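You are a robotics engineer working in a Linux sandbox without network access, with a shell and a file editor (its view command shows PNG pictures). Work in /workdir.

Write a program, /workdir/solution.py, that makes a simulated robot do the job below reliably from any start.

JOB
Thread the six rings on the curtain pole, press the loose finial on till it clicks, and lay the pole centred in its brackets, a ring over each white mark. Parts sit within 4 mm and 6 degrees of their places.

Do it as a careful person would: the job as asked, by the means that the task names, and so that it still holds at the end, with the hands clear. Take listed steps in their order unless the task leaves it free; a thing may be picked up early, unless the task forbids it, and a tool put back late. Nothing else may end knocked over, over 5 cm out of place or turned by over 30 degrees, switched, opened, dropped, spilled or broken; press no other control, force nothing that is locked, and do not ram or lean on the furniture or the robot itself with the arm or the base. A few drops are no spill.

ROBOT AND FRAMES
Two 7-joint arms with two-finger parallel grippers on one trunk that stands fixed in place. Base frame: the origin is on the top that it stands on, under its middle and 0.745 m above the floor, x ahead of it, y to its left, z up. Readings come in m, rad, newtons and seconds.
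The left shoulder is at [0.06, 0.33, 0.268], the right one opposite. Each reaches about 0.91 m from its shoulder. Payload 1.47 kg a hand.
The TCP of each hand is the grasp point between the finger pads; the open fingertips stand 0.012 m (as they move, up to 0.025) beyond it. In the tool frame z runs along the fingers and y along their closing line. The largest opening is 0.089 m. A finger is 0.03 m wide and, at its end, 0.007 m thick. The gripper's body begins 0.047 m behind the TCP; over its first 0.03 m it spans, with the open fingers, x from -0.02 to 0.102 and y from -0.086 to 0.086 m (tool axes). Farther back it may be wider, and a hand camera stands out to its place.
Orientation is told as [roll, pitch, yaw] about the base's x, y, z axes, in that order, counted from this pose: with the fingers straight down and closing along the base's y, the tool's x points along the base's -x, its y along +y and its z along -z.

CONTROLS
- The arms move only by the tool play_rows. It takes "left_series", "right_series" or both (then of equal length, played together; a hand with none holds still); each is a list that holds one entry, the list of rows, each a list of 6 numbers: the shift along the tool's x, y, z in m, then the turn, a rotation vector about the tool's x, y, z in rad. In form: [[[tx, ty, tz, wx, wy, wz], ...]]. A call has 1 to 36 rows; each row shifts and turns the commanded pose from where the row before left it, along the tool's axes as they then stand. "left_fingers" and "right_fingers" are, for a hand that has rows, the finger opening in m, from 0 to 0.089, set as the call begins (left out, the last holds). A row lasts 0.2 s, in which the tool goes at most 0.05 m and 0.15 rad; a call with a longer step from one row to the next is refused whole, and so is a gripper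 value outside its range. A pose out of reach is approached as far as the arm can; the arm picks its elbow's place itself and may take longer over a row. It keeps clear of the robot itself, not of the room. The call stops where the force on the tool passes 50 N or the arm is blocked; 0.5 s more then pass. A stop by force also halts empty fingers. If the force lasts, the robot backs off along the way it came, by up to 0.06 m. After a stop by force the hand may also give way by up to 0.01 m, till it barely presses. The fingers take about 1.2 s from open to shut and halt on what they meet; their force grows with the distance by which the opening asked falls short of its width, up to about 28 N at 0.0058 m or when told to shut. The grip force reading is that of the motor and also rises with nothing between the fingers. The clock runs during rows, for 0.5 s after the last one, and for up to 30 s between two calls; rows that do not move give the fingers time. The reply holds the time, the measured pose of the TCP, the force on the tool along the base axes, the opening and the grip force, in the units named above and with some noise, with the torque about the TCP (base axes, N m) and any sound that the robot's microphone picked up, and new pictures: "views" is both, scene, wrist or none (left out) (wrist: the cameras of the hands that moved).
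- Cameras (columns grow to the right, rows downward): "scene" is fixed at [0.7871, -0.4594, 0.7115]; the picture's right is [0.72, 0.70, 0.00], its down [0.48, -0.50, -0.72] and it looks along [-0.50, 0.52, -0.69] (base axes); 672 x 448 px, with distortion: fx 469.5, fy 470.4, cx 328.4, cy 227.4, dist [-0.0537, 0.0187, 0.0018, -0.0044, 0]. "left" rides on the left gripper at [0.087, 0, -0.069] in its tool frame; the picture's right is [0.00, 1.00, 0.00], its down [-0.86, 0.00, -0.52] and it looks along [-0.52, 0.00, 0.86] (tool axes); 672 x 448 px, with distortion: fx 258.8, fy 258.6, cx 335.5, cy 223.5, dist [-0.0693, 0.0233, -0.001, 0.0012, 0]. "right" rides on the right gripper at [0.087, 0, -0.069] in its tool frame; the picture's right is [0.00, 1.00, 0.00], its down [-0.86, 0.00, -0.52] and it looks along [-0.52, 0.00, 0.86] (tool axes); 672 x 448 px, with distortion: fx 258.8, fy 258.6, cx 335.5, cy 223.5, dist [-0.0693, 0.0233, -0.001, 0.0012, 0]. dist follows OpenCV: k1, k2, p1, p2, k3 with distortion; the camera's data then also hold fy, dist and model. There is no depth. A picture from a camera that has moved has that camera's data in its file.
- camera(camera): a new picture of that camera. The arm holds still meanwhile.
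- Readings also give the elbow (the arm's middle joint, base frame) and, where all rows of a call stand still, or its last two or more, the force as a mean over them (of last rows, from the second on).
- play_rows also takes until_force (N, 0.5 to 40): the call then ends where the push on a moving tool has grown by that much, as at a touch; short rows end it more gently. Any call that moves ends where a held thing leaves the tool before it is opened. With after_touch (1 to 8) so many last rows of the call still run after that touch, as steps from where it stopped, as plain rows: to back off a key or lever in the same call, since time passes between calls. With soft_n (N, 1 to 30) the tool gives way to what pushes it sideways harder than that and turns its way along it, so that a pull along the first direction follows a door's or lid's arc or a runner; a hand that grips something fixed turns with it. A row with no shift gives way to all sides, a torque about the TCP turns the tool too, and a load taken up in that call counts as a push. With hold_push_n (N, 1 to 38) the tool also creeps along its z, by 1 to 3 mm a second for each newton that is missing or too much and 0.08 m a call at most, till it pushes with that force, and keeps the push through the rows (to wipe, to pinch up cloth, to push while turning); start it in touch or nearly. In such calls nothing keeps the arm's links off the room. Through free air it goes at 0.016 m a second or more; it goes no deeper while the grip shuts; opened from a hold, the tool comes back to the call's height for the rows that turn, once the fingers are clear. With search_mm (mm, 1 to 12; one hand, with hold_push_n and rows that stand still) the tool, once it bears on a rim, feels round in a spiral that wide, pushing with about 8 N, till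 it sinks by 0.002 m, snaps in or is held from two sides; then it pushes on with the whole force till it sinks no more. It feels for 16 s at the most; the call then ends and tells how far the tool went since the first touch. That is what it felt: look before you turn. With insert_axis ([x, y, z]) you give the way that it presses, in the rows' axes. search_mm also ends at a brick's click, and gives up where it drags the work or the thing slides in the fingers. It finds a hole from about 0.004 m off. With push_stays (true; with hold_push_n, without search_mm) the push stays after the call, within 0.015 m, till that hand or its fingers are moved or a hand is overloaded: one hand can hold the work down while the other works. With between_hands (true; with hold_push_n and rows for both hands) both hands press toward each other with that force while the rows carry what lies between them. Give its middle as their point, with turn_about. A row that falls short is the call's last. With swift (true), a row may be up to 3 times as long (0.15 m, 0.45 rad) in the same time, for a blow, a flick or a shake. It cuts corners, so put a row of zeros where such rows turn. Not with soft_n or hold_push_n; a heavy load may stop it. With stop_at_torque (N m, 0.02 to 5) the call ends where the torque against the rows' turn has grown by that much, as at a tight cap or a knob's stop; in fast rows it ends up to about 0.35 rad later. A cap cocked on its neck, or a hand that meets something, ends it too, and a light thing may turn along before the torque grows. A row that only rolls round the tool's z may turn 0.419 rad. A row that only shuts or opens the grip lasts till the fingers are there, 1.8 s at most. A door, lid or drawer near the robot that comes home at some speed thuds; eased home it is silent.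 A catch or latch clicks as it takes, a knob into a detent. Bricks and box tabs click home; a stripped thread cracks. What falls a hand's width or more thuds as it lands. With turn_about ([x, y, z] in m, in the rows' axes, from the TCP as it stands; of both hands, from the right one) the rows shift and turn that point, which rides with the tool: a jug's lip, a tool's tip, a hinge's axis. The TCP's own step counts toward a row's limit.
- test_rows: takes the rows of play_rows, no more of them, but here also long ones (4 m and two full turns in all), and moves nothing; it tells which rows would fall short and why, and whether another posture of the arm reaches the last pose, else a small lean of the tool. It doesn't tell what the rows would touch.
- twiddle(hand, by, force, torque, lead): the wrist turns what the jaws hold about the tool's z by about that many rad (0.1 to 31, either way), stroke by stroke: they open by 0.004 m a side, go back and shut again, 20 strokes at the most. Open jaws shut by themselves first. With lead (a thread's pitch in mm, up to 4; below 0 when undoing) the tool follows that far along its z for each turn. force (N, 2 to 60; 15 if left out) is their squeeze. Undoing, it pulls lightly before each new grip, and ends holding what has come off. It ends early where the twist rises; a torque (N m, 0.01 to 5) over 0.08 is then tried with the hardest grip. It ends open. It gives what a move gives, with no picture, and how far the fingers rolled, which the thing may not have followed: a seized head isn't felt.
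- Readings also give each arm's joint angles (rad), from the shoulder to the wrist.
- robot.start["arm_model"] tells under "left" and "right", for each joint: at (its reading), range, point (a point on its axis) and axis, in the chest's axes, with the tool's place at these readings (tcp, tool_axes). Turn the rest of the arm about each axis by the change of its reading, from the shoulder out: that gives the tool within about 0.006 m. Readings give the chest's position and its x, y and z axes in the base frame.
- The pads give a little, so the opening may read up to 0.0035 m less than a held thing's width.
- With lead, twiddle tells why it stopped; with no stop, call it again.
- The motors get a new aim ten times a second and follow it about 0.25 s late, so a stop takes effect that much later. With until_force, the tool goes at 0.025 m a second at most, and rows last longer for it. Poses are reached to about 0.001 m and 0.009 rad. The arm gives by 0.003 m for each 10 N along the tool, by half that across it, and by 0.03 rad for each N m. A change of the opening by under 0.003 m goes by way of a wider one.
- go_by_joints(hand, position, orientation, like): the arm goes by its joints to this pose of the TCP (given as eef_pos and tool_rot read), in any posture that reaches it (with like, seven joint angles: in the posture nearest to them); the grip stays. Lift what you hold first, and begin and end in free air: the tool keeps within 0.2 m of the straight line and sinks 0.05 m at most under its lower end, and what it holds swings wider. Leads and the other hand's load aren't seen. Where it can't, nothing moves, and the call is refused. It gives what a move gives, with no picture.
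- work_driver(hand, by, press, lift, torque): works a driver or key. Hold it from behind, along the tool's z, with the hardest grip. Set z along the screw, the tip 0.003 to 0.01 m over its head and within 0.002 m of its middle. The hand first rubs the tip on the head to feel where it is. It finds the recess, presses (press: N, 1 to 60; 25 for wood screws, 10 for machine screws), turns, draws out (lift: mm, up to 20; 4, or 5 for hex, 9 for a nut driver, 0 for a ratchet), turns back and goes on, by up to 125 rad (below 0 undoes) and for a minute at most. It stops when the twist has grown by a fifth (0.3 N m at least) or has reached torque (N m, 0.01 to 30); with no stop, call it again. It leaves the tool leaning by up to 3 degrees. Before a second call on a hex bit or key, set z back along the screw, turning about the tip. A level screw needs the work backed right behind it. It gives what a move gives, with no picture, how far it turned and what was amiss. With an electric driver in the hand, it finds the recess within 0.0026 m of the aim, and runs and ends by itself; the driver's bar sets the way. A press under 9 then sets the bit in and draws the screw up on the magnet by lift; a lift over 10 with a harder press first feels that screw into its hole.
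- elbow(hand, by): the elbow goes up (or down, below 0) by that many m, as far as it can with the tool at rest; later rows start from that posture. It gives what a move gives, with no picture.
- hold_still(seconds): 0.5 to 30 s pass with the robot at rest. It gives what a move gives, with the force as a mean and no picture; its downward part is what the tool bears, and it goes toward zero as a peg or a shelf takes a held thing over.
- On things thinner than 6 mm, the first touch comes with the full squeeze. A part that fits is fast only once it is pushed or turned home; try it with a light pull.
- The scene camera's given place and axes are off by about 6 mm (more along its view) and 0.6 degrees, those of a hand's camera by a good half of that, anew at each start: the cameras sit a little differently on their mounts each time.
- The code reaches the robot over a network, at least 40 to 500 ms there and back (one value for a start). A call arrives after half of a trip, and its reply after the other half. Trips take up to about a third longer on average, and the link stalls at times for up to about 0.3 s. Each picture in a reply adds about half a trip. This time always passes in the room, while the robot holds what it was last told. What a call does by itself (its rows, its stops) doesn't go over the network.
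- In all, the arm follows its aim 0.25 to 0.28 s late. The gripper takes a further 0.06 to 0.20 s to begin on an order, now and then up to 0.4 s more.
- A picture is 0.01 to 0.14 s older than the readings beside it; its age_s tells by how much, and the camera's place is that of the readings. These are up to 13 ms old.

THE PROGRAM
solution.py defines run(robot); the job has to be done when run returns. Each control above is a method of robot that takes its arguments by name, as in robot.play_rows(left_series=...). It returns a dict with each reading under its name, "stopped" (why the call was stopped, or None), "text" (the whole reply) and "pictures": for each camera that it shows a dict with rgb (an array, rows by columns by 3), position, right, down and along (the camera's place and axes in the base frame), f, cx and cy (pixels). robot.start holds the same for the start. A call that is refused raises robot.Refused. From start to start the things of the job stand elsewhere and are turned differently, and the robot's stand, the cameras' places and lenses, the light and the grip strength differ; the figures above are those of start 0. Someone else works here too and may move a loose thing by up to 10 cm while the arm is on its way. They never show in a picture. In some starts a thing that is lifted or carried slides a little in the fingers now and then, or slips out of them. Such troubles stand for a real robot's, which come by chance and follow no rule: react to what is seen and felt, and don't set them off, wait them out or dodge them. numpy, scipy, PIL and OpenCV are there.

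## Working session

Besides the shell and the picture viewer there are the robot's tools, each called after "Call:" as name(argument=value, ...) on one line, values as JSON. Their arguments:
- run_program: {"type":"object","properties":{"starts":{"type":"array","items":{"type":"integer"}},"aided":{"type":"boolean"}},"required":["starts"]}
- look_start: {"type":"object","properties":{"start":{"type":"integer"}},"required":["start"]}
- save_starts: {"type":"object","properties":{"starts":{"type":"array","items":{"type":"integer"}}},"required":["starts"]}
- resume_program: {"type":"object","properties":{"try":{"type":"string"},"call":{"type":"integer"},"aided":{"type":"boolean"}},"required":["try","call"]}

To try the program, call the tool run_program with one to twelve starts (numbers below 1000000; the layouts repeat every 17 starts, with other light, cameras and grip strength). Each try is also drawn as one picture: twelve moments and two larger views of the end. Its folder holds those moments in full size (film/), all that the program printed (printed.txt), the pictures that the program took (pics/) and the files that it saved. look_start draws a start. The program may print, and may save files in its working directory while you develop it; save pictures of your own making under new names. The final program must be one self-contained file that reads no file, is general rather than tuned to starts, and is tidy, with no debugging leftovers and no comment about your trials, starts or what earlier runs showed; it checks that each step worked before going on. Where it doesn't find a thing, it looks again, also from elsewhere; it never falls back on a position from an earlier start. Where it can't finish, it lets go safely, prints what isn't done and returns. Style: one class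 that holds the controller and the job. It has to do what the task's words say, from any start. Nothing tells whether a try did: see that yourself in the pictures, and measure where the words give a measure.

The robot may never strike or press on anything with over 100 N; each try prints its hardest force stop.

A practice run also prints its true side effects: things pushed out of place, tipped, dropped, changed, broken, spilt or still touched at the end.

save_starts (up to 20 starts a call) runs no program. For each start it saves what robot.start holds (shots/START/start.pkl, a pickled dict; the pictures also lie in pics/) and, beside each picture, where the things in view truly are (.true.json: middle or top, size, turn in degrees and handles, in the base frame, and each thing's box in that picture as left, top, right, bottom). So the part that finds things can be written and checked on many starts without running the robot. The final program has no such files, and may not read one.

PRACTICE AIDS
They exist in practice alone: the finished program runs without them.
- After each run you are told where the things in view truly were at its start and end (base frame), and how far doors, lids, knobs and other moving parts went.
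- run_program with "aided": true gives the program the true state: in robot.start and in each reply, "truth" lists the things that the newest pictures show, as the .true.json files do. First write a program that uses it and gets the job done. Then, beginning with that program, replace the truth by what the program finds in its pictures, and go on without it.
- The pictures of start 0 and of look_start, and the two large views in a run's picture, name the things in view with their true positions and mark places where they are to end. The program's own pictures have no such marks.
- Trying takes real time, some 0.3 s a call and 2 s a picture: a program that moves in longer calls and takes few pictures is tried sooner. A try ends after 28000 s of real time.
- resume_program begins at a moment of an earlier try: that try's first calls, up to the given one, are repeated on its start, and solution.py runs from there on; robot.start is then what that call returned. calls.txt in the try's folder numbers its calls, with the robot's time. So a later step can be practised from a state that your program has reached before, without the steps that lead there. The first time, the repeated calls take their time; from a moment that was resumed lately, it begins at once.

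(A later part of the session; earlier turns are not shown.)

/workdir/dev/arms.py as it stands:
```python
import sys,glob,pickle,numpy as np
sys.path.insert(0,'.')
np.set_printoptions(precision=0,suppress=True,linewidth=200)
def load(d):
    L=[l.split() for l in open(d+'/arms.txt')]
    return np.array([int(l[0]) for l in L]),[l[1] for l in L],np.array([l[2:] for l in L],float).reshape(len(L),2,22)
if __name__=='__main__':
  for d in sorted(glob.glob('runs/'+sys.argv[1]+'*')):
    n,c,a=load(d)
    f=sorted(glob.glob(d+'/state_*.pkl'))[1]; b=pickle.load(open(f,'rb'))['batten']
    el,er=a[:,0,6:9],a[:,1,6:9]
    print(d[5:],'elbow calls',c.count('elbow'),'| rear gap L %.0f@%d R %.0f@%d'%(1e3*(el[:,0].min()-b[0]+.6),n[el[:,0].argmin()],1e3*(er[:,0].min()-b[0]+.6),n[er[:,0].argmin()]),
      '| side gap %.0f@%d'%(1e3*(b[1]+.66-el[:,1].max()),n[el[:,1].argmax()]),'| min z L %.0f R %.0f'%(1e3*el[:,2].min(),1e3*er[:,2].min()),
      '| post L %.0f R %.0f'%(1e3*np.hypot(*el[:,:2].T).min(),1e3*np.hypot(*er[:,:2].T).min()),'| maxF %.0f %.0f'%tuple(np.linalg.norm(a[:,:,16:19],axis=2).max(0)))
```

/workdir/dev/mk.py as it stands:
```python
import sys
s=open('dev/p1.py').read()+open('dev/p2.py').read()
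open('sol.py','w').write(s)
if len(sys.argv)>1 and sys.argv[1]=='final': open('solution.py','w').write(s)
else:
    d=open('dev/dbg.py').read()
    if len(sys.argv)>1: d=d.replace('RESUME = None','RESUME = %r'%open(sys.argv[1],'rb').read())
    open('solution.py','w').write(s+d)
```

```bash
cd /workdir && sed -n 320,550p dev/p2.py
```

```text
            raise RuntimeError(f'only {len(rings)} rings were seen on the pole')
        self.ring_places = np.array([ring.place for ring in rings])
        return rings

    def loose_brass(self, view, margin):
        """The view without the brass of the brackets and the pole, and a margin round them."""
        places = np.arange(-BALL, BALL if self.capped else TIP, 0.004)
        radii = np.select([np.abs(places) > TIP + 0.012, np.abs(places) > COLLAR], [BALL_RADIUS, 0.012], POLE_RADIUS)
        view = without(view, self.pole.origin + places[:, None] * self.pole.axis, radii + margin)
        parts = np.array([(x, fork + y, z, radius) for fork in (-FORK, FORK) for x, y, z, radius in BRACKET])
        return without(view, np.array([self.at(*part[:3]) for part in parts]), parts[:, 3] + margin)

    def find_finial(self):
        """Find the finial wherever it lies, short of the left hand's place."""
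        for view in self.search(RIGHT, self.at(0.06, -0.27, 0) if self.finial is None else self.finial.origin):
            guess = see_finial(self.loose_brass(view, 0.004))
            if guess is None or self.place_of(guess)[1] > 0.22:
                continue
            views = [self.loose_brass(self.look_from(RIGHT, guess * (1, 1, 0) + eye, facing(180)), 0.002)
                     for eye in ((0.13, 0.07, 0.2), (0.1, -0.07, 0.21))]
            finial = fit_finial(views, guess)
            if finial:
                self.finial = finial
                return
        raise RuntimeError('the loose finial was not found')

    def measure_held_pole(self, views):
        """Find how the pole now sits in the left hand, in which it may have slid or tipped."""
        pole = self.where_held(LEFT)
        grip = pole.origin - self.held[LEFT].origin @ self.held[LEFT].axis * pole.axis
        pole, support = fit_held_pole(views, pole, self.far_end(), body(grip, self.pose(LEFT)[1][:, 1]))
        pole.support = support
        if support < 0.15:
            raise RuntimeError('the pole was not seen in the hand')
        self.note_held(LEFT, pole)
        self.pole = pole
        return pole

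    # ------------------------------------------------------------ the pole

    def free_stretch(self, balance):
        """The place on the pole near its balance point where rings leave room for the fingers."""
        places = np.arange(-0.115, 0.116, 0.002)
        room = np.abs(places[:, None] - self.ring_places).min(1)
        return places[np.argmax(np.minimum(room, 0.036) - 0.05 * np.abs(places - balance))]

    def grasp_axes(self, hand, place, lean):
        """The place on the pole, tool axes across it with the camera toward its fixed finial, and the grip's depth."""
        spot = self.pole.origin + place * self.pole.axis
        axes = frame(self.pole.axis) @ facing(0, lean)
        if self.capped and abs(yaw_and_lean(hand, spot, axes)[2] - np.pi) > 150 * DEG:
            axes = frame(-self.pole.axis) @ facing(0, lean)
        room = (spot[2] - BOARD_TOP - 0.002) / np.cos(lean * DEG) - 0.015 * np.tan(lean * DEG)
        return spot, axes, max(0.0155 if lean else 0.008, FINGERTIP - room)

    def reach_round_pole(self, hand, place, lean):
        """Bring the open fingers round the pole, after a last look that it is still there."""
        spot, axes, depth = self.grasp_axes(hand, place, lean)
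        self.travel(hand, spot + 0.05 * Z, axes, (depth + 0.05) * Z, fingers=0.034)
        self.move(hand, spot, axes, (depth + 0.05) * Z, step=0.02)
        view = self.look(hand)
        pole, support = refine([view], 'brass', SHAFT + FIXED_END + self.far_end(), self.pole,
                               (0.001, 0.003, 0.0002), (0.01, 0.001), (8, 4, 2))
        pole.support = support
        if support < 0.25 or norm(pole.origin - self.pole.origin) > 0.005:
            raise RuntimeError('the pole is no longer where it was')
        self.pole = pole
        spot, axes, depth = self.grasp_axes(hand, place, lean)
        self.move(hand, spot, axes, (depth + 0.035) * Z, step=0.01, exact=True)
        if not self.move(hand, spot, axes, depth * Z, step=0.004, touch=4) \
                and self.miss(hand, spot, axes, depth * Z) > 0.006:
            self.shift(hand, -0.05 * axes[:, 2], step=0.02)
            raise RuntimeError('the fingers met something beside the pole')
        return spot, axes, depth

    def shut_on_pole(self, hand):
        if not 0.012 < self.set_fingers(hand, 0.0) < 0.019:
            self.release(hand, 0.034)
            raise RuntimeError('the fingers missed the pole')

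    def take_pole(self):
        """Pick the pole up with the left hand; a bare one far back and leaning, so that all rings fit on in reach."""
        bare = self.ring_places is None
        self.reach_round_pole(LEFT, -0.07 if bare else self.free_stretch(0 if self.capped else -0.04), 28 if bare else 0)
        self.shut_on_pole(LEFT)
        self.note_held(LEFT, self.pole)
        self.laid, self.bank, self.failed_shifts = False, 0.0, []
        self.shift(LEFT, (0.15 - self.pole.origin[2]) * Z, step=0.012)

    def carry(self, middle, axis, step=0.025, **options):
        """Take the held pole's middle to a place and its axis to a direction, with the hand banked to its left."""
        grip, axis = self.held[LEFT], unit(axis)
        axes = frame(axis) @ turn(-X * self.bank) @ frame(grip.axis, -Z).T
        place = -grip.origin @ grip.axis
        return self.move(LEFT, middle + place * axis, axes, grip.origin + place * grip.axis, step, **options)

    def lift_pole(self, height):
        """Raise the held pole straight up, slowly at first, to at least that height."""
        for level, step in ((0.075, 0.005), (height, 0.015)):
            if self.pole.origin[2] < level - 0.01:
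                self.carry(self.pole.origin * (1, 1, 0) + level * Z, self.pole.axis * (1, 1, 0), step)

    def over_holders(self):
        return abs(self.place_of(self.pole.origin)[1] - 0.33) < 0.03 and abs(self.pole.axis[0]) > 0.95

    def hold_pole_across(self, y=0.08, z=0.2):
        """Hold the pole across the batten, so far out that the upper arm keeps leaning forward."""
        self.lift_pole(0.075 if self.over_holders() else 0.2)
        if not self.capped:
            self.bank = 0.0
        self.carry(self.at(max(0.125, 0.52 - self.batten[0]), y, z), self.heading() @ X * np.sign(self.held[LEFT].axis[0]))
        self.raise_elbow(LEFT)

    def hold_pole_along(self, x):
        """Hold the pole along the batten, its tip to the left; the tip swings round by the robot's side."""
        if self.pole.axis[1] < -0.5 or self.over_holders():
            self.hold_pole_across()
        if self.pole.axis[1] < 0.95 or abs(self.place_of(self.pole.origin)[0] - x) > 0.03:
            self.lift_pole(0.17)
            self.carry(self.at(x, 0, 0.21), self.heading() @ Y)

    def put_pole_down(self):
        """Lay the pole back on its rests."""
        self.hold_pole_along(REST)
        self.carry(self.at(REST, 0, 0.08), self.heading() @ Y, 0.015)
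        self.carry(self.at(REST, 0, 0.035), self.heading() @ Y, 0.005, touch=3)
        self.release(LEFT, 0.034)

    def aim_pole(self, tip, lift, step, **options):
        """Hold the pole in line with the row of rings, its tip at that place in the row and so much above it."""
        rack = self.rack
        return self.carry(rack.origin + (tip - TIP) * rack.axis + (0.0025 + lift) * Z, rack.axis, step, **options)

    def line_up(self):
        """Measure the pole anew, line it up with the rings and make sure that they still stand in their row."""
        self.measure_held_pole([self.look(RIGHT), self.look(LEFT)])
        self.aim_pole(self.tip_in_row(), 0, 0.008, exact=True)
        self.check_rack(self.look(RIGHT))

    def check_rack(self, view):
        rack = self.rack
        play = np.array([x * rack.axis + z * Z for x in (-0.003, 0, 0.003) for z in (0, 0.002)])
        self.dbg = np.array([contrast([view], 'wood', RING, rack.origin + at * rack.axis + play, rack.axis).max() for at in RACK])
        if self.dbg.min() < 0.18:
            raise RuntimeError('the rings were no longer where they had been')

    def tip_in_row(self):
        return (self.pole.origin - self.rack.origin) @ self.rack.axis + TIP

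    def push_pole(self, tip):
        """Push the tip on to that place in the row. After a touch it is eased back and lined up again."""
        for _ in range(3):
            self.line_up()
            if self.aim_pole(tip, 0, 0.005, touch=3):
                return
            self.aim_pole(self.tip_in_row() - 0.005, 0, 0.005)
        raise RuntimeError('the pole met a ring')

    def thread_rings(self):
        """Push the pole's tip through the whole row of rings as they stand in their holders."""
        start = RACK[0] - 0.025
        self.park(RIGHT)
        if self.held[LEFT]:
            if self.pole.origin[2] < 0.06:
                self.aim_pole(start, 0, 0.005)
            self.lift_pole(0.15)
            self.put_pole_down()
        self.find_rack()
        self.find_pole()
        self.take_pole()
        self.aim_pole(start, 0.11, 0.025)
        side = frame(-self.rack.axis)
        view = self.look_from(RIGHT, self.rack.origin + side @ vec(0.11, -0.28, 0.16), side @ facing(90, -32))
        self.check_rack(view)
        self.measure_held_pole([view, self.look(LEFT)])
        self.aim_pole(start, 0.035, 0.015)
        for tip in (RACK[0] - 0.015, RACK[2] + 0.015, RACK[5] + 0.034):
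            self.push_pole(tip)
        self.line_up()
        places = TIP - self.tip_in_row() + RACK
        if places.max() > COLLAR - 0.008:
            raise RuntimeError('the pole is not through all rings')
        self.ring_places = places

    # ------------------------------------------------------------ the finial

    def clearance(self, points):
        """How near these points come to the table or to what stands on it."""
        return (np.abs(self.place_of(points)[:, None] - BLOCKS[:, :3]) - BLOCKS[:, 3:]).max(-1).min()

    def rate_finial_grip(self, yaw, pitch, depth):
        """A grip on the finial and its cost. It is fit for pressing if it holds the ball with the mouth in sight."""
        axes = facing(yaw, pitch)
        across, askew, ahead = self.finial.axis @ axes
        lengthwise = abs(askew) > 0.7
        grip = SimpleNamespace(axes=axes, point=depth * Z, width=2 * BALL_RADIUS, spot=self.finial.origin,
                               fit=not lengthwise and -10 * DEG < np.arctan2(across, ahead) < 97 * DEG)
        if lengthwise:
            grip.width, grip.spot = BALL_RADIUS + MOUTH, grip.spot + (MOUTH - BALL_RADIUS) / 2 * self.finial.axis
        position = grip.spot - axes @ grip.point
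        fingers = np.vstack([(FINGER + (grip.width / 2 + gap) * Y) * (1, side, 1)
                             for gap in (0, 0.007) for side in (1, -1)])
        off_middle = abs(yaw_and_lean(RIGHT, position, axes)[2] - np.pi) / DEG
        grip.cost = (2000 * max(0.002 - self.clearance(position + fingers @ axes.T), 0)
                     + 300 * max(0.012 - self.clearance(position + PALM @ axes.T), 0)
                     + 150 * norm(elbow_room(RIGHT, position - 0.06 * axes[:, 2], axes))
                     + max(off_middle - 160, 0) + off_middle / 600 + abs(pitch) / 60 + 100 * depth
                     + 2 * abs(askew) + 4 * (not grip.fit))
        return grip

    def take_finial(self):
        """Pick the finial up. Where no fit grip has room, it is first moved to a free part of the board."""
        self.park(LEFT)
        self.find_finial()
        yaws = np.arange(0, 360, 15)
        if self.finial.axis[2] > -0.7:
            heading = np.degrees(np.arctan2(*self.finial.axis[1::-1]))
            yaws = heading + vec(0, 12, -12, 24, -24, 90, -90, 180, 168, 192, 156, 204)
        grip = self.finial_grip = min((self.rate_finial_grip(yaw, pitch, depth) for yaw in yaws
                                       for pitch in range(-45, 46, 5) for depth in (0.01, 0.013, 0.016)),
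                                      key=lambda grip: grip.cost)
        above = (grip.spot - 0.07 * grip.axes[:, 2]) * (1, 1, 0) + 0.15 * Z
        self.travel(RIGHT, above + elbow_room(RIGHT, above, grip.axes), grip.axes, fingers=grip.width + 0.014)
        self.move(RIGHT, grip.spot, grip.axes, grip.point + 0.05 * Z, step=0.02, exact=True)
        if contrast([self.look(RIGHT)], 'brass', BEAD, self.finial.origin, Z)[0] < 0.4:
            raise RuntimeError('the finial is no longer where it was')
        self.move(RIGHT, grip.spot, grip.axes, grip.point, step=0.004, touch=4)
        if abs(self.set_fingers(RIGHT, 0.0) - grip.width) > 0.004:
            self.release(RIGHT, grip.width + 0.014)
            raise RuntimeError('the fingers missed the finial')
        self.note_held(RIGHT, self.finial)
```

```bash
cd /workdir && cat dev/p1.py
```

```text
"""Thread six rings on a curtain pole, press its finial on and lay it centred in its brackets.

The left hand spears the row of rings with the pole and holds it while the right hand presses
the finial on. The right hand then spreads the rings over the marks. All places come from the
wrist cameras, which are first calibrated on the batten's marks. Lengths are in metres.
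"""
from collections import Counter
from types import SimpleNamespace

import cv2
import numpy as np
from scipy.spatial.transform import Rotation

X, Y, Z = np.eye(3)
DEG = np.pi / 180

# The robot.
LEFT, RIGHT = 'left', 'right'
SIDE = {LEFT: 1, RIGHT: -1}
SHOULDERS = {hand: np.array([0.06, 0.33 * side, 0.268]) for hand, side in SIDE.items()}
WRIST = 0.247
DOWN = np.diag([-1.0, 1.0, -1.0])
CAMERA = np.array([0.087, 0.0, -0.069])
OPEN = 0.089
FINGERTIP = 0.025
FINGER = np.array([(x, y, z) for x in (-0.015, 0, 0.015) for y in (0.0, 0.008) for z in (0.024, 0.01, -0.01)])
PALM = np.array([(x, y, -0.047) for x in np.linspace(-0.02, 0.102, 7) for y in np.linspace(-0.06, 0.06, 7)])

# The board and the batten. Places count from the batten's middle. The round parts of a bracket are
# (x, y, z, radius); table, board, batten, ring holders, brackets and rests are blocks (middle, half size).
BOARD_TOP = 0.009
MARK_TOP = 0.0275
MARKS = np.array([-0.175, -0.09, -0.03, 0.03, 0.09, 0.175])
FORK = 0.15
SEAT = 0.075
BRACKET = ([(0.012 * np.cos(a), 0.012 * np.sin(a), 0.03, 0.006) for a in np.arange(12) * 30 * DEG]
           + [(0, 0, z, 0.007) for z in np.arange(0.03, 0.065, 0.005)]
           + [(x, 0, z, 0.006) for x in (-0.009, 0.009) for z in np.arange(0.067, 0.088, 0.005)])
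RACK = 0.042 * (np.arange(6) - 2.5)
REST = 0.136
BLOCKS = np.array([(0, 0, 0, 2, 2, 0), (0.05, 0, 0, 0.15, 0.39, BOARD_TOP), (0, 0, 0, 0.03, 0.23, 0.027)]
                  + [(0.05, 0.33, 0, 0.125, 0.03, 0.03)]
                  + [(0, y, 0, 0.016, 0.016, 0.088) for y in (-FORK, FORK)]
                  + [(REST, y, 0, 0.017, 0.008, 0.036) for y in (-0.13, 0.13)])
ROLLS = np.arange(-180, 180) * DEG

# The parts, as rods (from, to, radius), balls and rims (at, radius) and rings (at) on an axis.
# The pole's axis points from its middle to the tip, the finial's from its ball to its mouth.
TIP, COLLAR, BALL = 0.21, 0.192, 0.231
MOUTH, SOCKET = BALL - COLLAR, TIP - COLLAR
POLE_RADIUS, BALL_RADIUS, RING_RADIUS, TUBE, EYELET = 0.008, 0.017, 0.018, 0.0035, 0.0255
SAG = RING_RADIUS - TUBE - POLE_RADIUS
RING = [('ring', 0)]
BEAD = [('ball', 0, BALL_RADIUS)]
SHAFT = [('rod', -COLLAR, COLLAR, POLE_RADIUS)]
BARE_END = [('rod', COLLAR, TIP - 0.002, POLE_RADIUS), ('rim', TIP, POLE_RADIUS - 0.0005)]
FINIAL = BEAD + [('rod', 0.023, MOUTH - 0.002, 0.0115), ('rim', MOUTH, 0.0113)]
FIXED_END, CAPPED_END = ([('ball', s * BALL, BALL_RADIUS), ('rim', s * COLLAR, 0.0113),
                          ('rod', s * (COLLAR + 0.002), s * (TIP - 0.002), 0.0115)] for s in (-1, 1))

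# The patch of table that is searched, as a top view.
CELL = 0.003
GRID = np.stack(np.meshgrid(np.arange(0, 0.8, CELL), np.arange(-0.9, 0.7, CELL), [0], indexing='ij'), -1)[:, :, 0]


# ---------------------------------------------------------------- geometry

def vec(*values):
    return np.array(values, float)


def norm(v):
    return np.linalg.norm(v, axis=-1)


def unit(v):
    return v / (norm(v)[..., None] + 1e-12)


def turn(rotvec):
    return Rotation.from_rotvec(rotvec).as_matrix()


def angle_of(matrix):
    return Rotation.from_matrix(matrix).magnitude()


def frame(axis, up=None):
    """Axes whose first is the given one and whose third lies toward up."""
    if up is None:
        up = Z if abs(axis[2]) < 0.9 else X
    side = unit(np.cross(up, axis))
    return np.column_stack([axis, side, np.cross(axis, side)])


def circle(axis, count, toward=None, reach=np.pi):
    """Radial and tangential unit vectors round an axis, as far as reach to both sides of a direction."""
    angle = reach * ((np.arange(count)[:, None] + 0.5) * 2 / count - 1)
    _, side, up = frame(axis, toward).T
    return up * np.cos(angle) - side * np.sin(angle), -side * np.cos(angle) - up * np.sin(angle)


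def body(origin, axis):
    """The place of a part that is round about one axis."""
    return SimpleNamespace(origin=np.asarray(origin, float), axis=unit(np.asarray(axis, float)))


def facing(yaw, pitch=0.0):
    """Tool axes for a yaw and a lean of the fingers toward the camera's side, in degrees."""
    return turn(Z * yaw * DEG) @ turn(Y * pitch * DEG) @ DOWN


def yaw_and_lean(hand, position, axes):
    """Split tool axes into a lean and a yaw that is counted within the range of the wrist."""
    _, _, qz, qw = Rotation.from_matrix(axes @ DOWN).as_quat()
    bearing = np.arctan2(*(position - SHOULDERS[hand])[1::-1])
    yaw = bearing + (2 * np.arctan2(qz, qw) - bearing) % (2 * np.pi)
    return yaw, Rotation.from_matrix(turn(-Z * yaw) @ axes @ DOWN).as_rotvec(), yaw - bearing


def elbow_room(hand, position, axes):
    """The shift of the tool away from the shoulder that keeps the elbow from folding back toward the walls."""
    wrist = position - WRIST * axes[:, 2]
    outward = (wrist - SHOULDERS[hand]) * (1, 1, 0)
    least = np.interp(wrist[2], (0.28, 0.4, 0.55), (0.23, 0.31, 0.35)) + 0.04 * (hand == LEFT)
    return unit(outward) * max(least - norm(outward), 0)


# ---------------------------------------------------------------- pictures

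def ramp(values, low, high):
    return np.clip((values - low) / (high - low), 0, 1).astype(np.float32)


def thin(image, width):
    """How far each pixel stands out as part of something narrower than so many pixels."""
    return cv2.morphologyEx(image, cv2.MORPH_TOPHAT, np.ones((width, width), np.uint8))


def make_view(camera, picture, balance=None):
    """A picture with its camera and with maps of how much each pixel looks like brass, wire, ring wood or a mark.

    Colours count from balance, the hue of the blue board, which is read from the picture if it is not given.
    """
    rgb = picture['rgb'].astype(np.float32)
    log = np.log(cv2.GaussianBlur(rgb, (0, 0), 0.6) + 4)
    red, blue = log[..., 0] - log[..., 1], log[..., 2] - log[..., 1]
    if balance is None:
        bright = rgb[..., 1] > np.percentile(rgb[..., 1], 30)
        board = bright & (red < np.percentile(red[bright], 3) + 0.08)
        balance = np.median(red[board]), np.median(blue[board])
    red, blue = red - balance[0], blue - balance[1]
    brass = ramp(-blue - 1.6 * np.maximum(red - 0.4, 0), 0.65, 0.95)
    gleam = cv2.morphologyEx(brass, cv2.MORPH_CLOSE, np.ones((11, 11), np.uint8)) * ramp(rgb[..., 0], 200, 230)
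    maps = dict(brass=np.maximum(brass, gleam),
                wire=ramp(thin(-blue, 7), 0.1, 0.55),
                wood=ramp(red + 0.25 * (blue + 0.55), 0.47, 0.62),
                white=ramp(thin(log[..., 2], 15), 0.3, 1.3))
    return SimpleNamespace(camera=camera, rgb=rgb, maps=maps, balance=balance, eye=vec(*picture['position']),
                           axes=np.column_stack([picture['right'], picture['down'], picture['along']]),
                           focal=vec(picture['f'], picture.get('fy', picture['f'])),
                           centre=vec(picture['cx'], picture['cy']), dist=picture.get('dist', np.zeros(5)))


def remounted(view, error):
    """The view with its camera shifted and turned by six numbers in its own axes."""
    return SimpleNamespace(**{**vars(view), 'eye': view.eye + view.axes @ error[:3],
                              'axes': view.axes @ turn(error[3:])})


def seen_from(view, position, axes):
    """The view with its camera given in the axes of a tool."""
    return SimpleNamespace(**{**vars(view), 'eye': (view.eye - position) @ axes, 'axes': axes.T @ view.axes})


def project(view, points):
    local = (points - view.eye) @ view.axes
    depth = np.maximum(local[..., 2], 1e-3)
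    x, y = np.clip(local[..., 0] / depth, -3, 3), np.clip(local[..., 1] / depth, -3, 3)
    k1, k2, p1, p2, k3 = view.dist
    r2 = x * x + y * y
    gain = np.maximum(1 + r2 * (k1 + r2 * (k2 + r2 * k3)), 0.7)
    return view.centre + view.focal * np.stack([x * gain + 2 * p1 * x * y + p2 * (r2 + 2 * x * x),
                                                y * gain + 2 * p2 * x * y + p1 * (r2 + 2 * y * y)], -1)


def in_picture(view, pixels):
    return np.all((pixels >= 3) & (pixels <= vec(*view.rgb.shape[1::-1]) - 4), -1)


def sample(image, pixels):
    pixels = pixels.astype(np.float32)
    return cv2.remap(image, pixels[..., 0], pixels[..., 1], cv2.INTER_LINEAR)


def without(view, points, radii):
    """The view with balls round these points blanked."""
    keep = np.ones(view.rgb.shape[:2], np.float32)
    for point, radius in zip(points, np.broadcast_to(radii, len(points))):
        if (point - view.eye) @ view.axes[:, 2] > 0.03:
            edge = project(view, point + radius * circle(unit(view.eye - point), 12)[0])
            cv2.fillConvexPoly(keep, np.round(edge).astype(np.int32), 0)
    return SimpleNamespace(**{**vars(view), 'maps': {name: like * keep for name, like in view.maps.items()}})


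def match(view, colour, height, inside, outside, step=2):
    """Find a flat pattern of points in the view: its score, middle and heading (within 90 degrees of x)."""
    top = cv2.GaussianBlur(sample(view.maps[colour], project(view, GRID + height * Z)), (0, 0), 0.6)
    points = np.array(inside + outside) / CELL
    weights = np.r_[np.full(len(inside), 1 / len(inside)), np.full(len(outside), -1 / len(outside))]
    half = int(norm(points).max()) + 1
    best = (-np.inf, None, None)
    for heading in np.arange(-90, 90, step) * DEG:
        kernel = np.zeros((2 * half + 1, 2 * half + 1), np.float32)
        np.add.at(kernel, tuple(np.round(turn(Z * heading)[:2, :2] @ points.T).astype(int) + half), weights)
        scores = cv2.filter2D(top, -1, kernel, borderType=cv2.BORDER_CONSTANT)
        if scores.max() > best[0]:
            best = (scores.max(), GRID[np.unravel_index(scores.argmax(), scores.shape)] + height * Z, heading)
    return best


# ---------------------------------------------------------------- outlines

def outline(eye, centres, tangents, radius):
    """Where a tube through these centres ends as seen from the eye, and the outward normals there."""
    toward = eye - centres
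    toward = toward - tangents * (toward * tangents).sum(-1, keepdims=True)
    lean = np.minimum(radius / norm(toward), 1)[..., None]
    normals = unit(toward) * lean + np.cross(tangents, unit(toward)) * np.sqrt(1 - lean ** 2)
    return centres + radius * normals, normals


def silhouette(eye, origin, axis, shape):
    """Outline points and normals of a shape, of a ring only on its near side. origin may be a stack of places."""
    parts = []
    for kind, at, *size in shape:
        centre = origin[..., None, :] + at * axis
        toward = unit(eye - centre.reshape(-1, 3).mean(0))
        if kind == 'rod':
            steps = np.linspace(0, size[0] - at, int(abs(size[0] - at) / 0.003) + 2)[:, None]
            parts += [outline(eye, centre + steps * axis, sense * axis, size[1]) for sense in (1, -1)]
        elif kind == 'ball':
            parts.append(outline(eye, centre, circle(toward, 48)[1], size[0]))
        elif kind == 'rim':
            radial, tangents = circle(axis, 32)
            parts.append(outline(eye, centre + size[0] * radial, tangents * np.sign((eye - centre) @ axis)[..., None], 0))
        else:
            radial, tangents = circle(axis, 24, toward, 100 * DEG)
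            parts += [outline(eye, centre + RING_RADIUS * radial, sense * tangents, TUBE) for sense in (1, -1)]
    return tuple(np.concatenate(part, -2) for part in zip(*parts))


def contrast(views, colour, shape, origins, axis):
    """For each origin, how much more of the colour lies just inside the shape's outline than just outside."""
    total, count = 0, 0
    for view in views:
        points, normals = silhouette(view.eye, np.reshape(origins, (-1, 3)), axis, shape)
        inner, outer = project(view, points - 0.003 * normals), project(view, points + 0.002 * normals)
        seen = in_picture(view, inner) & in_picture(view, outer)
        total = total + ((sample(view.maps[colour], inner) - sample(view.maps[colour], outer)) * seen).sum(1)
        count = count + seen.sum(1)
    return total / np.sqrt(np.maximum(count, 1) * max(count.max(), 0.3 * points.shape[1]))


def best_place(views, colour, shape, origins, axes):
    """The body with the highest contrast among these origins and axes, and that contrast."""
    origins = np.reshape(origins, (-1, 3))
    scores = np.array([contrast(views, colour, shape, origins, axis) for axis in axes])
    i, k = np.unravel_index(scores.argmax(), scores.shape)
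    return body(origins[k], axes[i]), scores[i, k]


def best_of(finds):
    """Of several pairs of a thing and its score, the best."""
    return max(finds, key=lambda find: find[1])


def find_edges(view, pixels, normals, colour, span):
    """Along each normal, the offset of the edge where the colour ends, and how sure it is."""
    steps = np.arange(-span - 2, span + 2.01, 0.5)
    at = pixels[:, None] + steps[:, None] * normals[:, None]
    rgb, like = sample(view.rgb, at), sample(view.maps[colour], at)
    slope = norm(rgb[:, 2:] - rgb[:, :-2])
    slope = (slope[:, :-2] + 2 * slope[:, 1:-1] + slope[:, 2:]) / 4
    fall, steps = np.maximum(like[:, :-8] - like[:, 8:], 0), steps[4:-4]
    best = (np.sqrt(slope[:, 2:-2]) * fall * np.exp(-0.5 * (steps / span) ** 2)).argmax(1)
    rows = np.arange(len(pixels))
    peak = slope[rows[:, None], best[:, None] + np.arange(5)]
    peak = np.maximum(peak - 0.5 * peak.max(1, keepdims=True), 0) + 1e-6
    offsets = steps[best] + peak @ np.linspace(-1, 1, 5) / peak.sum(1)
    return offsets, ramp(fall[rows, best], 0.2, 0.6) * in_picture(view, pixels)


def adjust(outlines, sigma, colour, spans):
    """Fit corrections x, each expected within its sigma, so that outlines(x) lie on edges of the colour.

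    outlines(x) lists (view, points, normals). Returns x and the share of points in sight that met an edge.
    """
    def pixels(scaled):
        return np.vstack([project(view, points) for view, points, _ in outlines(scaled * sigma)])

    sigma = np.asarray(sigma, float)
    x, ones = np.zeros(len(sigma)), np.eye(len(sigma))
    for span in spans:
        edges, normals, in_sight = [], [], 0
        for view, points, planes in outlines(x * sigma):
            at = project(view, points)
            normals.append(unit((planes @ view.axes)[:, :2]))
            edges.append(find_edges(view, at, normals[-1], colour, span))
            in_sight += in_picture(view, at).sum()
        (offsets, sure), normals, base = np.hstack(edges), np.vstack(normals), pixels(x)
        slopes = np.column_stack([((pixels(x + 1e-3 * one) - base) * normals).sum(1) / 1e-3 for one in ones])
        step = np.zeros(len(x))
        for scale in np.geomspace(2 * span, max(1.0, span / 4), 6):
            weighted = slopes.T * sure / (1 + ((offsets - slopes @ step) / scale) ** 2) ** 2
            step = np.linalg.solve(weighted @ slopes + ones, weighted @ offsets - x)
        x += step
    return x * sigma, ((sure > 0.3) & (np.abs(offsets - slopes @ step) < 1.2)).sum() / max(in_sight, 20)


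def refine(views, colour, shape, guess, shift, tilt, spans, axes=None):
    """Fit a body's outline. shift (along these axes) and tilt (sideways, up) say how far off the guess may be."""
    own = frame(guess.axis, None if axes is None else axes[:, 2])
    axes = own if axes is None else axes
    inset = 0.0005 if colour == 'brass' else 0.0

    def placed(x):
        return body(guess.origin + axes @ x[:3], guess.axis + own[:, 1:] @ x[3:5])

    def outlines(x):
        part = placed(x)
        found = [(view, *silhouette(view.eye, part.origin, part.axis, shape)) for view in views]
        return [(view, points - (inset + x[5]) * normals, normals) for view, points, normals in found]

    x, support = adjust(outlines, [*np.broadcast_to(shift, 3), *np.broadcast_to(tilt, 2), 0.0002], colour, spans)
    return placed(x), support


# ---------------------------------------------------------------- the things of the job

def see_batten(view):
    """The batten's rough middle and heading, from its marks."""
    across = np.linspace(-0.02, 0.02, 5)
    score, middle, heading = match(view, 'white', MARK_TOP, [(x, y) for y in MARKS for x in across],
                                   [(x, y + d) for y in MARKS for x in across for d in (-0.012, 0.012)])
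    return vec(*middle[:2], heading) if score > 0.25 else None


def fit_batten(views, batten, spans, calibrate=()):
    """Refine the batten's x, y and heading, and with them the mounts of the cameras that are named."""
    edge = [(x, 0.002 * s, -s, 0) for s in (1, -1) for x in np.linspace(-0.021, 0.021, 8)]
    edge += [(0.025 * s, y, 0, s) for s in (1, -1) for y in (-0.0004, 0, 0.0004)]
    points = np.array([(x, y + mark, MARK_TOP) for mark in MARKS for x, y, _, _ in edge])
    tangents = np.array([(tx, ty, 0) for _ in MARKS for _, _, tx, ty in edge], float)

    def mounts(x):
        return dict(zip(calibrate, x[3:].reshape(-1, 6)))

    def outlines(x):
        axes = turn(Z * (batten[2] + x[2]))
        placed = points @ axes.T + vec(*(batten[:2] + x[:2]), 0)
        seen = [remounted(view, mounts(x).get(view.camera, np.zeros(6))) for view in views]
        return [(view, *outline(view.eye, placed, tangents @ axes.T, 0.0)) for view in seen]

    x, support = adjust(outlines, [0.01, 0.01, 0.03] + ([0.003] * 3 + [0.008] * 3) * len(calibrate), 'white', spans)
    return batten + x[:3], mounts(x), support


def see_rack(view):
    """The rough place of the row of rings."""
    across = np.linspace(-0.012, 0.012, 5)
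    score, middle, heading = match(view, 'wood', BOARD_TOP + 1.8 * RING_RADIUS, [(x, y) for x in RACK for y in across],
                                   [(x + d, y) for x in RACK for y in across for d in (-0.021, 0.021)], 3)
    return body((*middle[:2], BOARD_TOP + RING_RADIUS + TUBE), turn(Z * heading) @ X) if score > 0.25 else None


def fit_rack(views, guess):
    """The row of standing rings, and how many of them are seen in it."""
    shape = [('ring', at) for at in RACK]
    steps = np.arange(-0.012, 0.0121, 0.002)
    rack, _ = best_place(views, 'wood', shape, [guess.origin + (x, y, 0) for x in steps for y in steps], [guess.axis])
    rack, _ = refine(views, 'wood', shape, rack, (0.003, 0.003, 1e-5), (0.03, 1e-5), (4, 3, 2))
    return rack, contrast(views, 'wood', RING, rack.origin + RACK[:, None] * rack.axis, rack.axis)


def see_pole(view, height):
    """The pole's rough middle and line."""
    along = np.arange(-0.21, 0.211, 0.01)
    score, middle, heading = match(view, 'brass', height, [(0, y) for y in along],
                                   [(x, y) for y in along for x in (-0.024, 0.024)])
    return body(middle, turn(Z * heading) @ Y) if score > 0.3 else None


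def fit_pole(views, guess, far_end):
    """The pole near a rough line: first two stretches of its shaft, then its ends. None if it isn't there."""
    side = frame(guess.axis)[:, 1]
    stretches = []
    for at in (-0.11, 0.11):
        origins = [(guess.origin + at * guess.axis + x * side) * (1, 1, 0) + z * Z
                   for x in np.arange(-0.051, 0.052, 0.003) for z in np.arange(0.014, 0.11, 0.003)]
        stretches.append(best_place(views, 'brass', [('rod', -0.05, 0.05, POLE_RADIUS)], origins, [guess.axis])[0])
    line = body((stretches[0].origin + stretches[1].origin) / 2, stretches[1].origin - stretches[0].origin)
    line, _ = refine(views, 'brass', SHAFT, line, (1e-5, 0.005, 0.005), 0.05, (8, 4, 2))
    origins = line.origin + np.arange(-0.1, 0.1, 0.002)[:, None] * line.axis
    senses = (1,) if far_end is CAPPED_END else (1, -1)
    pole, score = best_place(views, 'brass', FIXED_END + far_end, origins, [s * line.axis for s in senses])
    pole, support = refine(views, 'brass', SHAFT + FIXED_END + far_end, pole, 0.003, 0.02, (4, 2, 2))
    pole.score, pole.support = score, support
    return pole if score > 0.25 and support > 0.4 else None


def fit_held_pole(views, guess, far_end, pivot):
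    """The pole in a hand, in which it may have slid, or tipped about the pivot, and how much of it is seen there."""
    def refined(start, doubt):
        pole, support = refine(views, 'brass', SHAFT + ends, start, 0.005, 0.05, (10, 6, 3, 2, 2))
        return pole, support - doubt

    ends = FIXED_END + far_end
    tips = (turn(pivot.axis * angle * DEG) for angle in np.arange(-24, 24.1, 1.5))
    tipped, _ = best_of(best_place(views, 'brass', SHAFT + ends, pivot.origin + tip @ (guess.origin - pivot.origin),
                                   [tip @ guess.axis]) for tip in tips)
    pole, support = best_of([refined(guess, 0), refined(tipped, 0.01)])
    slides = np.arange(-0.03, 0.031, 0.002)[:, None] * pole.axis
    slid, _ = best_place(views, 'brass', ends, pole.origin + slides, [pole.axis])
    return best_of([(pole, support), refined(slid, 0.04)])


def tube_of(ring, toward=None, reach=np.pi):
    """Points in a ring's wood."""
    return ring.origin + RING_RADIUS * circle(ring.axis, 48, toward, reach)[0]


def fit_rings(views, pole):
    """The rings on the pole, from its fixed finial to its tip. Each is sought in what the others leave unexplained."""
    places = np.arange(-COLLAR, TIP, 0.0015)
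    origins = pole.origin + places[:, None] * pole.axis
    origins[:, 2] = np.maximum(origins[:, 2] - SAG, BOARD_TOP + RING_RADIUS + TUBE)
    axes = [turn(Z * skew * DEG) @ pole.axis for skew in (0, -15, 15, -30, 30)]
    rings, rest, free = [], views, np.ones(len(places), bool)
    for _ in MARKS:
        guess, score = best_place(rest, 'wood', RING, origins[free], axes)
        if score < 0.15:
            break
        ring, _ = refine(views, 'wood', RING, guess, (0.003, 0.001, 0.001), 0.2, (4, 3, 2, 2))
        ring.place, ring.score = (ring.origin - pole.origin) @ pole.axis, score
        rings.append(ring)
        free &= np.abs(places - ring.place) > 1.7 * TUBE
        rest = [without(view, tube_of(ring, unit(view.eye - ring.origin), 100 * DEG), TUBE + 0.001) for view in rest]
    return sorted(rings, key=lambda ring: ring.place)


def eyelet_scores(views, ring):
    """For each of the ROLLS of a ring from hanging with its eyelet down, how clearly the eyelet is seen there."""
    _, side, up = frame(ring.axis).T
    centres = ring.origin + EYELET * (np.sin(ROLLS)[:, None] * side - np.cos(ROLLS)[:, None] * up)
    radial = circle(ring.axis, 16)[0]
    scores = 0
    for view in views:
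        wire, beside = (sample(view.maps['wire'], project(view, centres[:, None] + radius * radial)).mean(1)
                        for radius in (0.0033, 0.0065))
        scores = scores + np.maximum(wire - beside, 0)
    return scores


def fit_eyelets(views, rings):
    """Give each ring its roll, which is sought near the roll that they have in common."""
    views = [without(view, np.vstack([tube_of(ring) for ring in rings]), TUBE + 0.0003) for view in views]
    scores = np.array([eyelet_scores(views, ring) for ring in rings])
    common = ROLLS[scores.sum(0).argmax()]
    for ring, own in zip(rings, scores * (np.cos(ROLLS - common) > np.cos(40 * DEG))):
        ring.roll = ROLLS[own.argmax()] if own.max() > 0.25 else common
        ring.roll_score = own.max()


def see_finial(view):
    """The rough place of the most compact patch of brass."""
    radial = circle(Z, 12)[0][:, :2]
    score, middle, _ = match(view, 'brass', 0.04, [p for r in (0.005, 0.012) for p in r * radial],
                             list(0.034 * radial), 180)
    return middle if score > 0.35 else None


def fit_finial(views, guess):
    """The finial, standing or lying, near a rough place."""
    steps = np.arange(-0.045, 0.046, 0.003)
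    origins = [(guess[0] + x, guess[1] + y, z) for x in steps for y in steps for z in np.arange(0.017, 0.07, 0.004)]
    ball, score = best_place(views, 'brass', BEAD, origins, [Z])
    ball, _ = refine(views, 'brass', BEAD, ball, 0.004, 1e-5, (5, 3, 2))
    if ball.origin[2] > MOUTH - 0.004:
        axes, tilt = [-Z], 1e-5
    else:
        axes, tilt = [unit(way - dip * Z) for way in circle(Z, 60)[0] for dip in (0.15, 0.4, -0.1)], 0.1
    finial, _ = best_place(views, 'brass', FINIAL[1:], ball.origin, axes)
    finial, support = refine(views, 'brass', FINIAL, finial, 0.002, tilt, (4, 2, 2))
    finial.score, finial.support = score, support
    return finial if score > 0.45 else None


def fit_held_finial(own, others, guess):
    """The finial in a hand, from its own camera, in which only the background changes, and from other views."""
    view = SimpleNamespace(**{**vars(own[0]), 'maps': {'brass': np.minimum(*(seen.maps['brass'] for seen in own))}})
    views, steps = [view] + others, np.arange(-0.008, 0.0081, 0.002)
    ball, _ = best_place(views, 'brass', BEAD, [guess.origin + (x, 0, z) for x in steps for z in steps], [Z])
    tilts = np.tan(np.arange(-52, 53, 4) * DEG)
    finial, _ = best_place(views, 'brass', FINIAL[1:], ball.origin,
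                           [unit(frame(guess.axis) @ (1, side, up)) for side in tilts for up in tilts])
    finial, support = refine(views, 'brass', FINIAL, finial, 0.002, 0.1, (6, 4, 3, 2, 2))
    finial.support = support
    return finial if support > 0.25 else None
```

```bash
cd /workdir && python3 dev/mk.py && time OMP_NUM_THREADS=1 python3 dev/t42.py 4 0 1; sed -n 305,322p dev/p2.py; cat dev/kin.py
```

```text
ERR swing the left arm fell short
345,-190  take        27s Lj1    7..  39 j2  -9 j7  -41.. 129 | Rj1  -17.. -17 j7  -36.. -36 | side 149 rear 315 360 post 198 arms  204 pole-R  135 pole-base  421 mid x  136 fin x  -99 z   0
345,-190  thread      21s Lj1   27..  67 j2  24 j7  -50..  16 | Rj1  -17..  12 j7  -36..  87 | side 251 rear 406 327 post 189 arms   79 pole-R  128 pole-base  273 mid x  390 fin x  -99 z   0
345,-190  pick        15s Lj1   67..  67 j2  24 j7   16..  16 | Rj1  -17..  10 j7  -31..  82 | side 272 rear 406 343 post 189 arms  101 pole-R  195 pole-base  273 mid x  121 fin x  100 z  88
345,-190  show        25s Lj1   61..  90 j2  19 j7   16..  63 | Rj1  -13..   6 j7  -69..   8 | side 256 rear 358 298 post 144 arms   65 pole-R  110 pole-base  259 mid x  175 fin x  100 z 141
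345,-190  face        26s Lj1   51..  75 j2  21 j7   63.. 111 | Rj1  -19..   8 j7 -131.. -11 | side 272 rear 380 237 post 149 arms   58 pole-R   39 pole-base  233 mid x  100 fin x  115 z 180
345,-190  repark      19s Lj1   36..  60 j2  16 j7   50.. 111 | Rj1  -30.. -20 j7 -128.. -36 | side 203 rear 423 285 post 177 arms  261 pole-R   60 pole-base  272 mid x  175 fin x  -99 z   0
345,-190  search      25s Lj1   36..  36 j2  16 j7   50..  50 | Rj1  -28..   5 j7  -41..  37 | side 203 rear 429 220 post 203 arms   98 pole-R  203 pole-base  314 mid x  175 fin x  -99 z   0
345,-190  pick2       11s Lj1   36..  36 j2  16 j7   50..  50 | Rj1    0..   7 j7    6..  34 | side 203 rear 429 293 post 209 arms   82 pole-R  111 pole-base  314 mid x  175 fin x   50 z  88
345,-190  show2       42s Lj1   36..  62 j2  16 j7   50.. 111 | Rj1  -19..   5 j7 -131..   9 | side 203 rear 398 248 post 171 arms   58 pole-R   39 pole-base  233 mid x  175 fin x  115 z 180
345,-190  press       12s Lj1   50..  50 j2  37 j7  111.. 111 | Rj1  -25.. -14 j7 -131.. -36 | side 296 rear 468 302 post 215 arms  200 pole-R  -10 pole-base  362 mid x   70 fin x   70 z 165
345,-190  swing       42s Lj1   32.. 175 j2 -116 j7 -118.. 175 | Rj1  -25.. -25 j7  -36.. -36 | side -38 rear  57 359 post -52 arms  117 pole-R   22 pole-base   12 mid x  229 fin x  -99 z   0

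295,-90   take        24s Lj1   -2..  29 j2 -21 j7  -56.. 112 | Rj1  -12.. -12 j7  -24.. -24 | side 239 rear 303 317 post 183 arms  204 pole-R  135 pole-base  371 mid x  136 fin x  -99 z   0
295,-90   thread      21s Lj1   14..  51 j2  12 j7  -56..   8 | Rj1  -12..  13 j7  -24.. 101 | side 283 rear 451 306 post 242 arms   79 pole-R  128 pole-base  172 mid x  390 fin x  -99 z   0
295,-90   pick        15s Lj1   51..  51 j2  12 j7    5..   5 | Rj1  -14..  11 j7  -19..  95 | side 303 rear 451 321 post 244 arms  101 pole-R  195 pole-base  172 mid x  121 fin x  100 z  88
295,-90   show        26s Lj1   51.. 113 j2  -0 j7  -16..  70 | Rj1  -12..  23 j7  -56..   4 | side 277 rear 358 286 post 115 arms   65 pole-R  110 pole-base  172 mid x  225 fin x  100 z 141
295,-90   face        26s Lj1   71..  86 j2  -0 j7   70.. 102 | Rj1    2..  21 j7 -135..   1 | side 277 rear 400 266 post 182 arms   58 pole-R   40 pole-base  183 mid x  100 fin x  117 z 180
295,-90   repark      22s Lj1   33..  72 j2  11 j7   20.. 105 | Rj1  -45..   0 j7 -129.. -33 | side 283 rear 431 251 post 187 arms  261 pole-R   60 pole-base  266 mid x  225 fin x  -99 z   0
295,-90   search      27s Lj1   33..  33 j2  12 j7   20..  20 | Rj1  -43..  24 j7  -33..  55 | side 283 rear 469 246 post 175 arms   62 pole-R  203 pole-base  266 mid x  225 fin x  -99 z   0
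295,-90   pick2       12s Lj1   33..  33 j2  12 j7   20..  20 | Rj1   19..  25 j7   -6..  52 | side 283 rear 469 375 post 180 arms   82 pole-R   95 pole-base  266 mid x  225 fin x   50 z  88
295,-90   show2       44s Lj1   33..  73 j2  -0 j7   20.. 106 | Rj1   -2..  23 j7 -135..  -2 | side 277 rear 401 266 post 192 arms   58 pole-R   40 pole-base  183 mid x  225 fin x  117 z 180
295,-90   press       13s Lj1   60..  60 j2  20 j7  106.. 106 | Rj1  -34..   7 j7 -136.. -30 | side 349 rear 461 269 post 210 arms  200 pole-R  -10 pole-base  305 mid x   70 fin x   70 z 165
295,-90   swing       15s Lj1   58..  70 j2  -4 j7   28.. 107 | Rj1  -34.. -34 j7  -30.. -30 | side 270 rear 381 333 post 137 arms  131 pole-R  128 pole-base  235 mid x  225 fin x  -99 z   0
295,-90   lay         11s Lj1   48..  70 j2 -27 j7   16..  81 | Rj1  -34.. -34 j7  -30.. -30 | side 145 rear 327 333 post 130 arms  135 pole-R  158 pole-base  235 mid x    0 fin x  -99 z   0

295,-140  take        29s Lj1    1..  33 j2 -21 j7  -39.. 119 | Rj1  -14.. -14 j7  -30.. -30 | side 193 rear 306 341 post 181 arms  204 pole-R  135 pole-base  371 mid x  136 fin x  -99 z   0
295,-140  thread      21s Lj1   14..  70 j2  16 j7  -51..  13 | Rj1  -14..  10 j7  -30..  93 | side 261 rear 438 316 post 207 arms   79 pole-R  128 pole-base  202 mid x  390 fin x  -99 z   0
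295,-140  pick        15s Lj1   70..  70 j2  16 j7   12..  12 | Rj1  -16..   8 j7  -26..  88 | side 289 rear 438 333 post 207 arms  101 pole-R  195 pole-base  202 mid x  121 fin x  100 z  88
295,-140  show        26s Lj1   64.. 110 j2   7 j7    5..  70 | Rj1  -14..  16 j7  -61..  -2 | side 267 rear 369 290 post 124 arms   65 pole-R  110 pole-base  194 mid x  225 fin x  100 z 141
295,-140  face        26s Lj1   65..  81 j2   7 j7   70.. 108 | Rj1  -10..  14 j7 -136..  -4 | side 267 rear 405 254 post 161 arms   58 pole-R   40 pole-base  194 mid x  100 fin x  115 z 180
295,-140  repark      21s Lj1   36..  65 j2  13 j7   38.. 110 | Rj1  -43.. -11 j7 -130.. -36 | side 243 rear 448 275 post 181 arms  261 pole-R   60 pole-base  282 mid x  225 fin x  -99 z   0
295,-140  search      28s Lj1   36..  36 j2  14 j7   38..  38 | Rj1  -41..  15 j7  -41..  46 | side 243 rear 473 254 post 175 arms   88 pole-R  203 pole-base  287 mid x  225 fin x  -99 z   0
295,-140  pick2       12s Lj1   36..  36 j2  14 j7   38..  38 | Rj1   11..  19 j7  -14..  43 | side 243 rear 473 336 post 181 arms  106 pole-R   95 pole-base  287 mid x  225 fin x   50 z  88
295,-140  show2       44s Lj1   36..  68 j2   7 j7   38.. 111 | Rj1   -9..  18 j7 -136..  -7 | side 243 rear 413 259 post 174 arms   58 pole-R   40 pole-base  194 mid x  225 fin x  115 z 180
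295,-140  press       12s Lj1   56..  56 j2  24 j7  111.. 111 | Rj1  -34..  -3 j7 -136.. -34 | side 314 rear 474 283 post 206 arms  200 pole-R  -10 pole-base  306 mid x   70 fin x   70 z 165
295,-140  swing       12s Lj1   56..  70 j2   4 j7   27.. 111 | Rj1  -34.. -34 j7  -34.. -34 | side 260 rear 393 353 post 120 arms  105 pole-R  128 pole-base  229 mid x  225 fin x  -99 z   0
295,-140  lay         11s Lj1   52..  72 j2 -24 j7   22..  73 | Rj1  -34.. -34 j7  -34.. -34 | side 105 rear 340 353 post 118 arms  108 pole-R  158 pole-base  235 mid x    0 fin x  -99 z   0

            if guess is None:
                continue
            yaw = np.degrees(np.arctan2(-guess.axis[0], guess.axis[1]))
            axes, ahead = facing(180 + yaw), turn(Z * yaw * DEG) @ X
            middle = guess.origin * (1, 1, 0) + 0.03 * guess.axis
            views = [self.look_from(LEFT, middle + x * ahead + z * Z, axes) for x, z in ((0.11, 0.27), (0.0, 0.31))]
            pole = fit_pole(views, guess, self.far_end())
            if pole:
                self.pole = pole
                return views
        raise RuntimeError('the pole was not found')

    def find_rings(self, views):
        rings = fit_rings(views, self.pole)
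        if len(rings) < len(MARKS):
            raise RuntimeError(f'only {len(rings)} rings were seen on the pole')
        self.ring_places = np.array([ring.place for ring in rings])
        return rings
import sys,pickle,glob,numpy as np
sys.path.insert(0,'dev'); sys.path.insert(0,'.')
from scipy.spatial.transform import Rotation as Ro
from arms import load
M=pickle.load(open('shots/0/start.pkl','rb'))['arm_model']
CH=np.array([0,0,.268]); DOWN=np.diag([-1.,1,-1])
def rot(a,t):
    K=np.array([[0,-a[2],a[1]],[a[2],0,-a[0]],[-a[1],a[0],0]]); return np.eye(3)+np.sin(t)*K+(1-np.cos(t))*K@K
MM={h:(np.array(m['at']),np.array(m['axis'])/np.linalg.norm(m['axis'],axis=1)[:,None],np.array(m['point'])+CH,np.array(m['tcp'])+CH,np.array(m['tool_axes']).T) for h,m in M.items()}
def fk(h,q):
    at,ax,pt,tcp,T=MM[h]; R=np.eye(3); t=np.zeros(3); A=[];P=[]
    for i in range(7):
        A.append(R@ax[i]); P.append(R@pt[i]+t)
        r=rot(ax[i],q[i]-at[i]); t=t+R@(pt[i]-r@pt[i]); R=R@r
    p=R@tcp+t; A=np.array(A);P=np.array(P)
    return p,R@T,np.vstack([np.cross(A,p-P).T,A.T]),P
def track(h,q,poses,lam=1e-4,W=np.ones(7),k=0,rest=None,it=2):
    out=[]
    for p,R in poses:
        for _ in range(it):
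            p0,R0,J,_=fk(h,q); e=np.r_[p-p0,Ro.from_matrix(R@R0.T).as_rotvec()]
            Jw=J*W; Ji=Jw.T@np.linalg.inv(Jw@Jw.T+lam*np.eye(6)); dq=W*(Ji@e)
            if k: dq=dq+k*(np.eye(7)-np.linalg.pinv(J)@J)@(rest-q)
            q=np.clip(q+dq,*np.array(M[h]['range']).T)
        out.append(q)
    return np.array(out)
def pose(a): return a[:3],Ro.from_euler('xyz',a[3:6]).as_matrix()@DOWN
def line(a,b,n=20):
    v=Ro.from_matrix(b[1]@a[1].T).as_rotvec()
    return [(a[0]+(b[0]-a[0])*s,Ro.from_rotvec(v*s).as_matrix()@a[1]) for s in np.arange(1,n+1)/n]
if __name__=='__main__':
    for d in ('033_start48','033_start60','033_start46'):
        n,c,a=load('runs/'+d)
        for i in range(60,170):
            A,B=a[i-1,0],a[i,0]
            if c[i]=='play_rows' and np.abs(A[9:16]-B[9:16]).max()>.15:
                q=track('left',A[9:16],line(pose(A),pose(B)))[-1]
                print(d,n[i],np.degrees(A[9:16]),'->',np.degrees(B[9:16]),'model',np.degrees(q), 'fk err %.1f'%(1e3*np.linalg.norm(fk('left',B[9:16])[0]-B[:3])))
real	0m3.250s
user	0m6.118s
sys	0m0.052s
```

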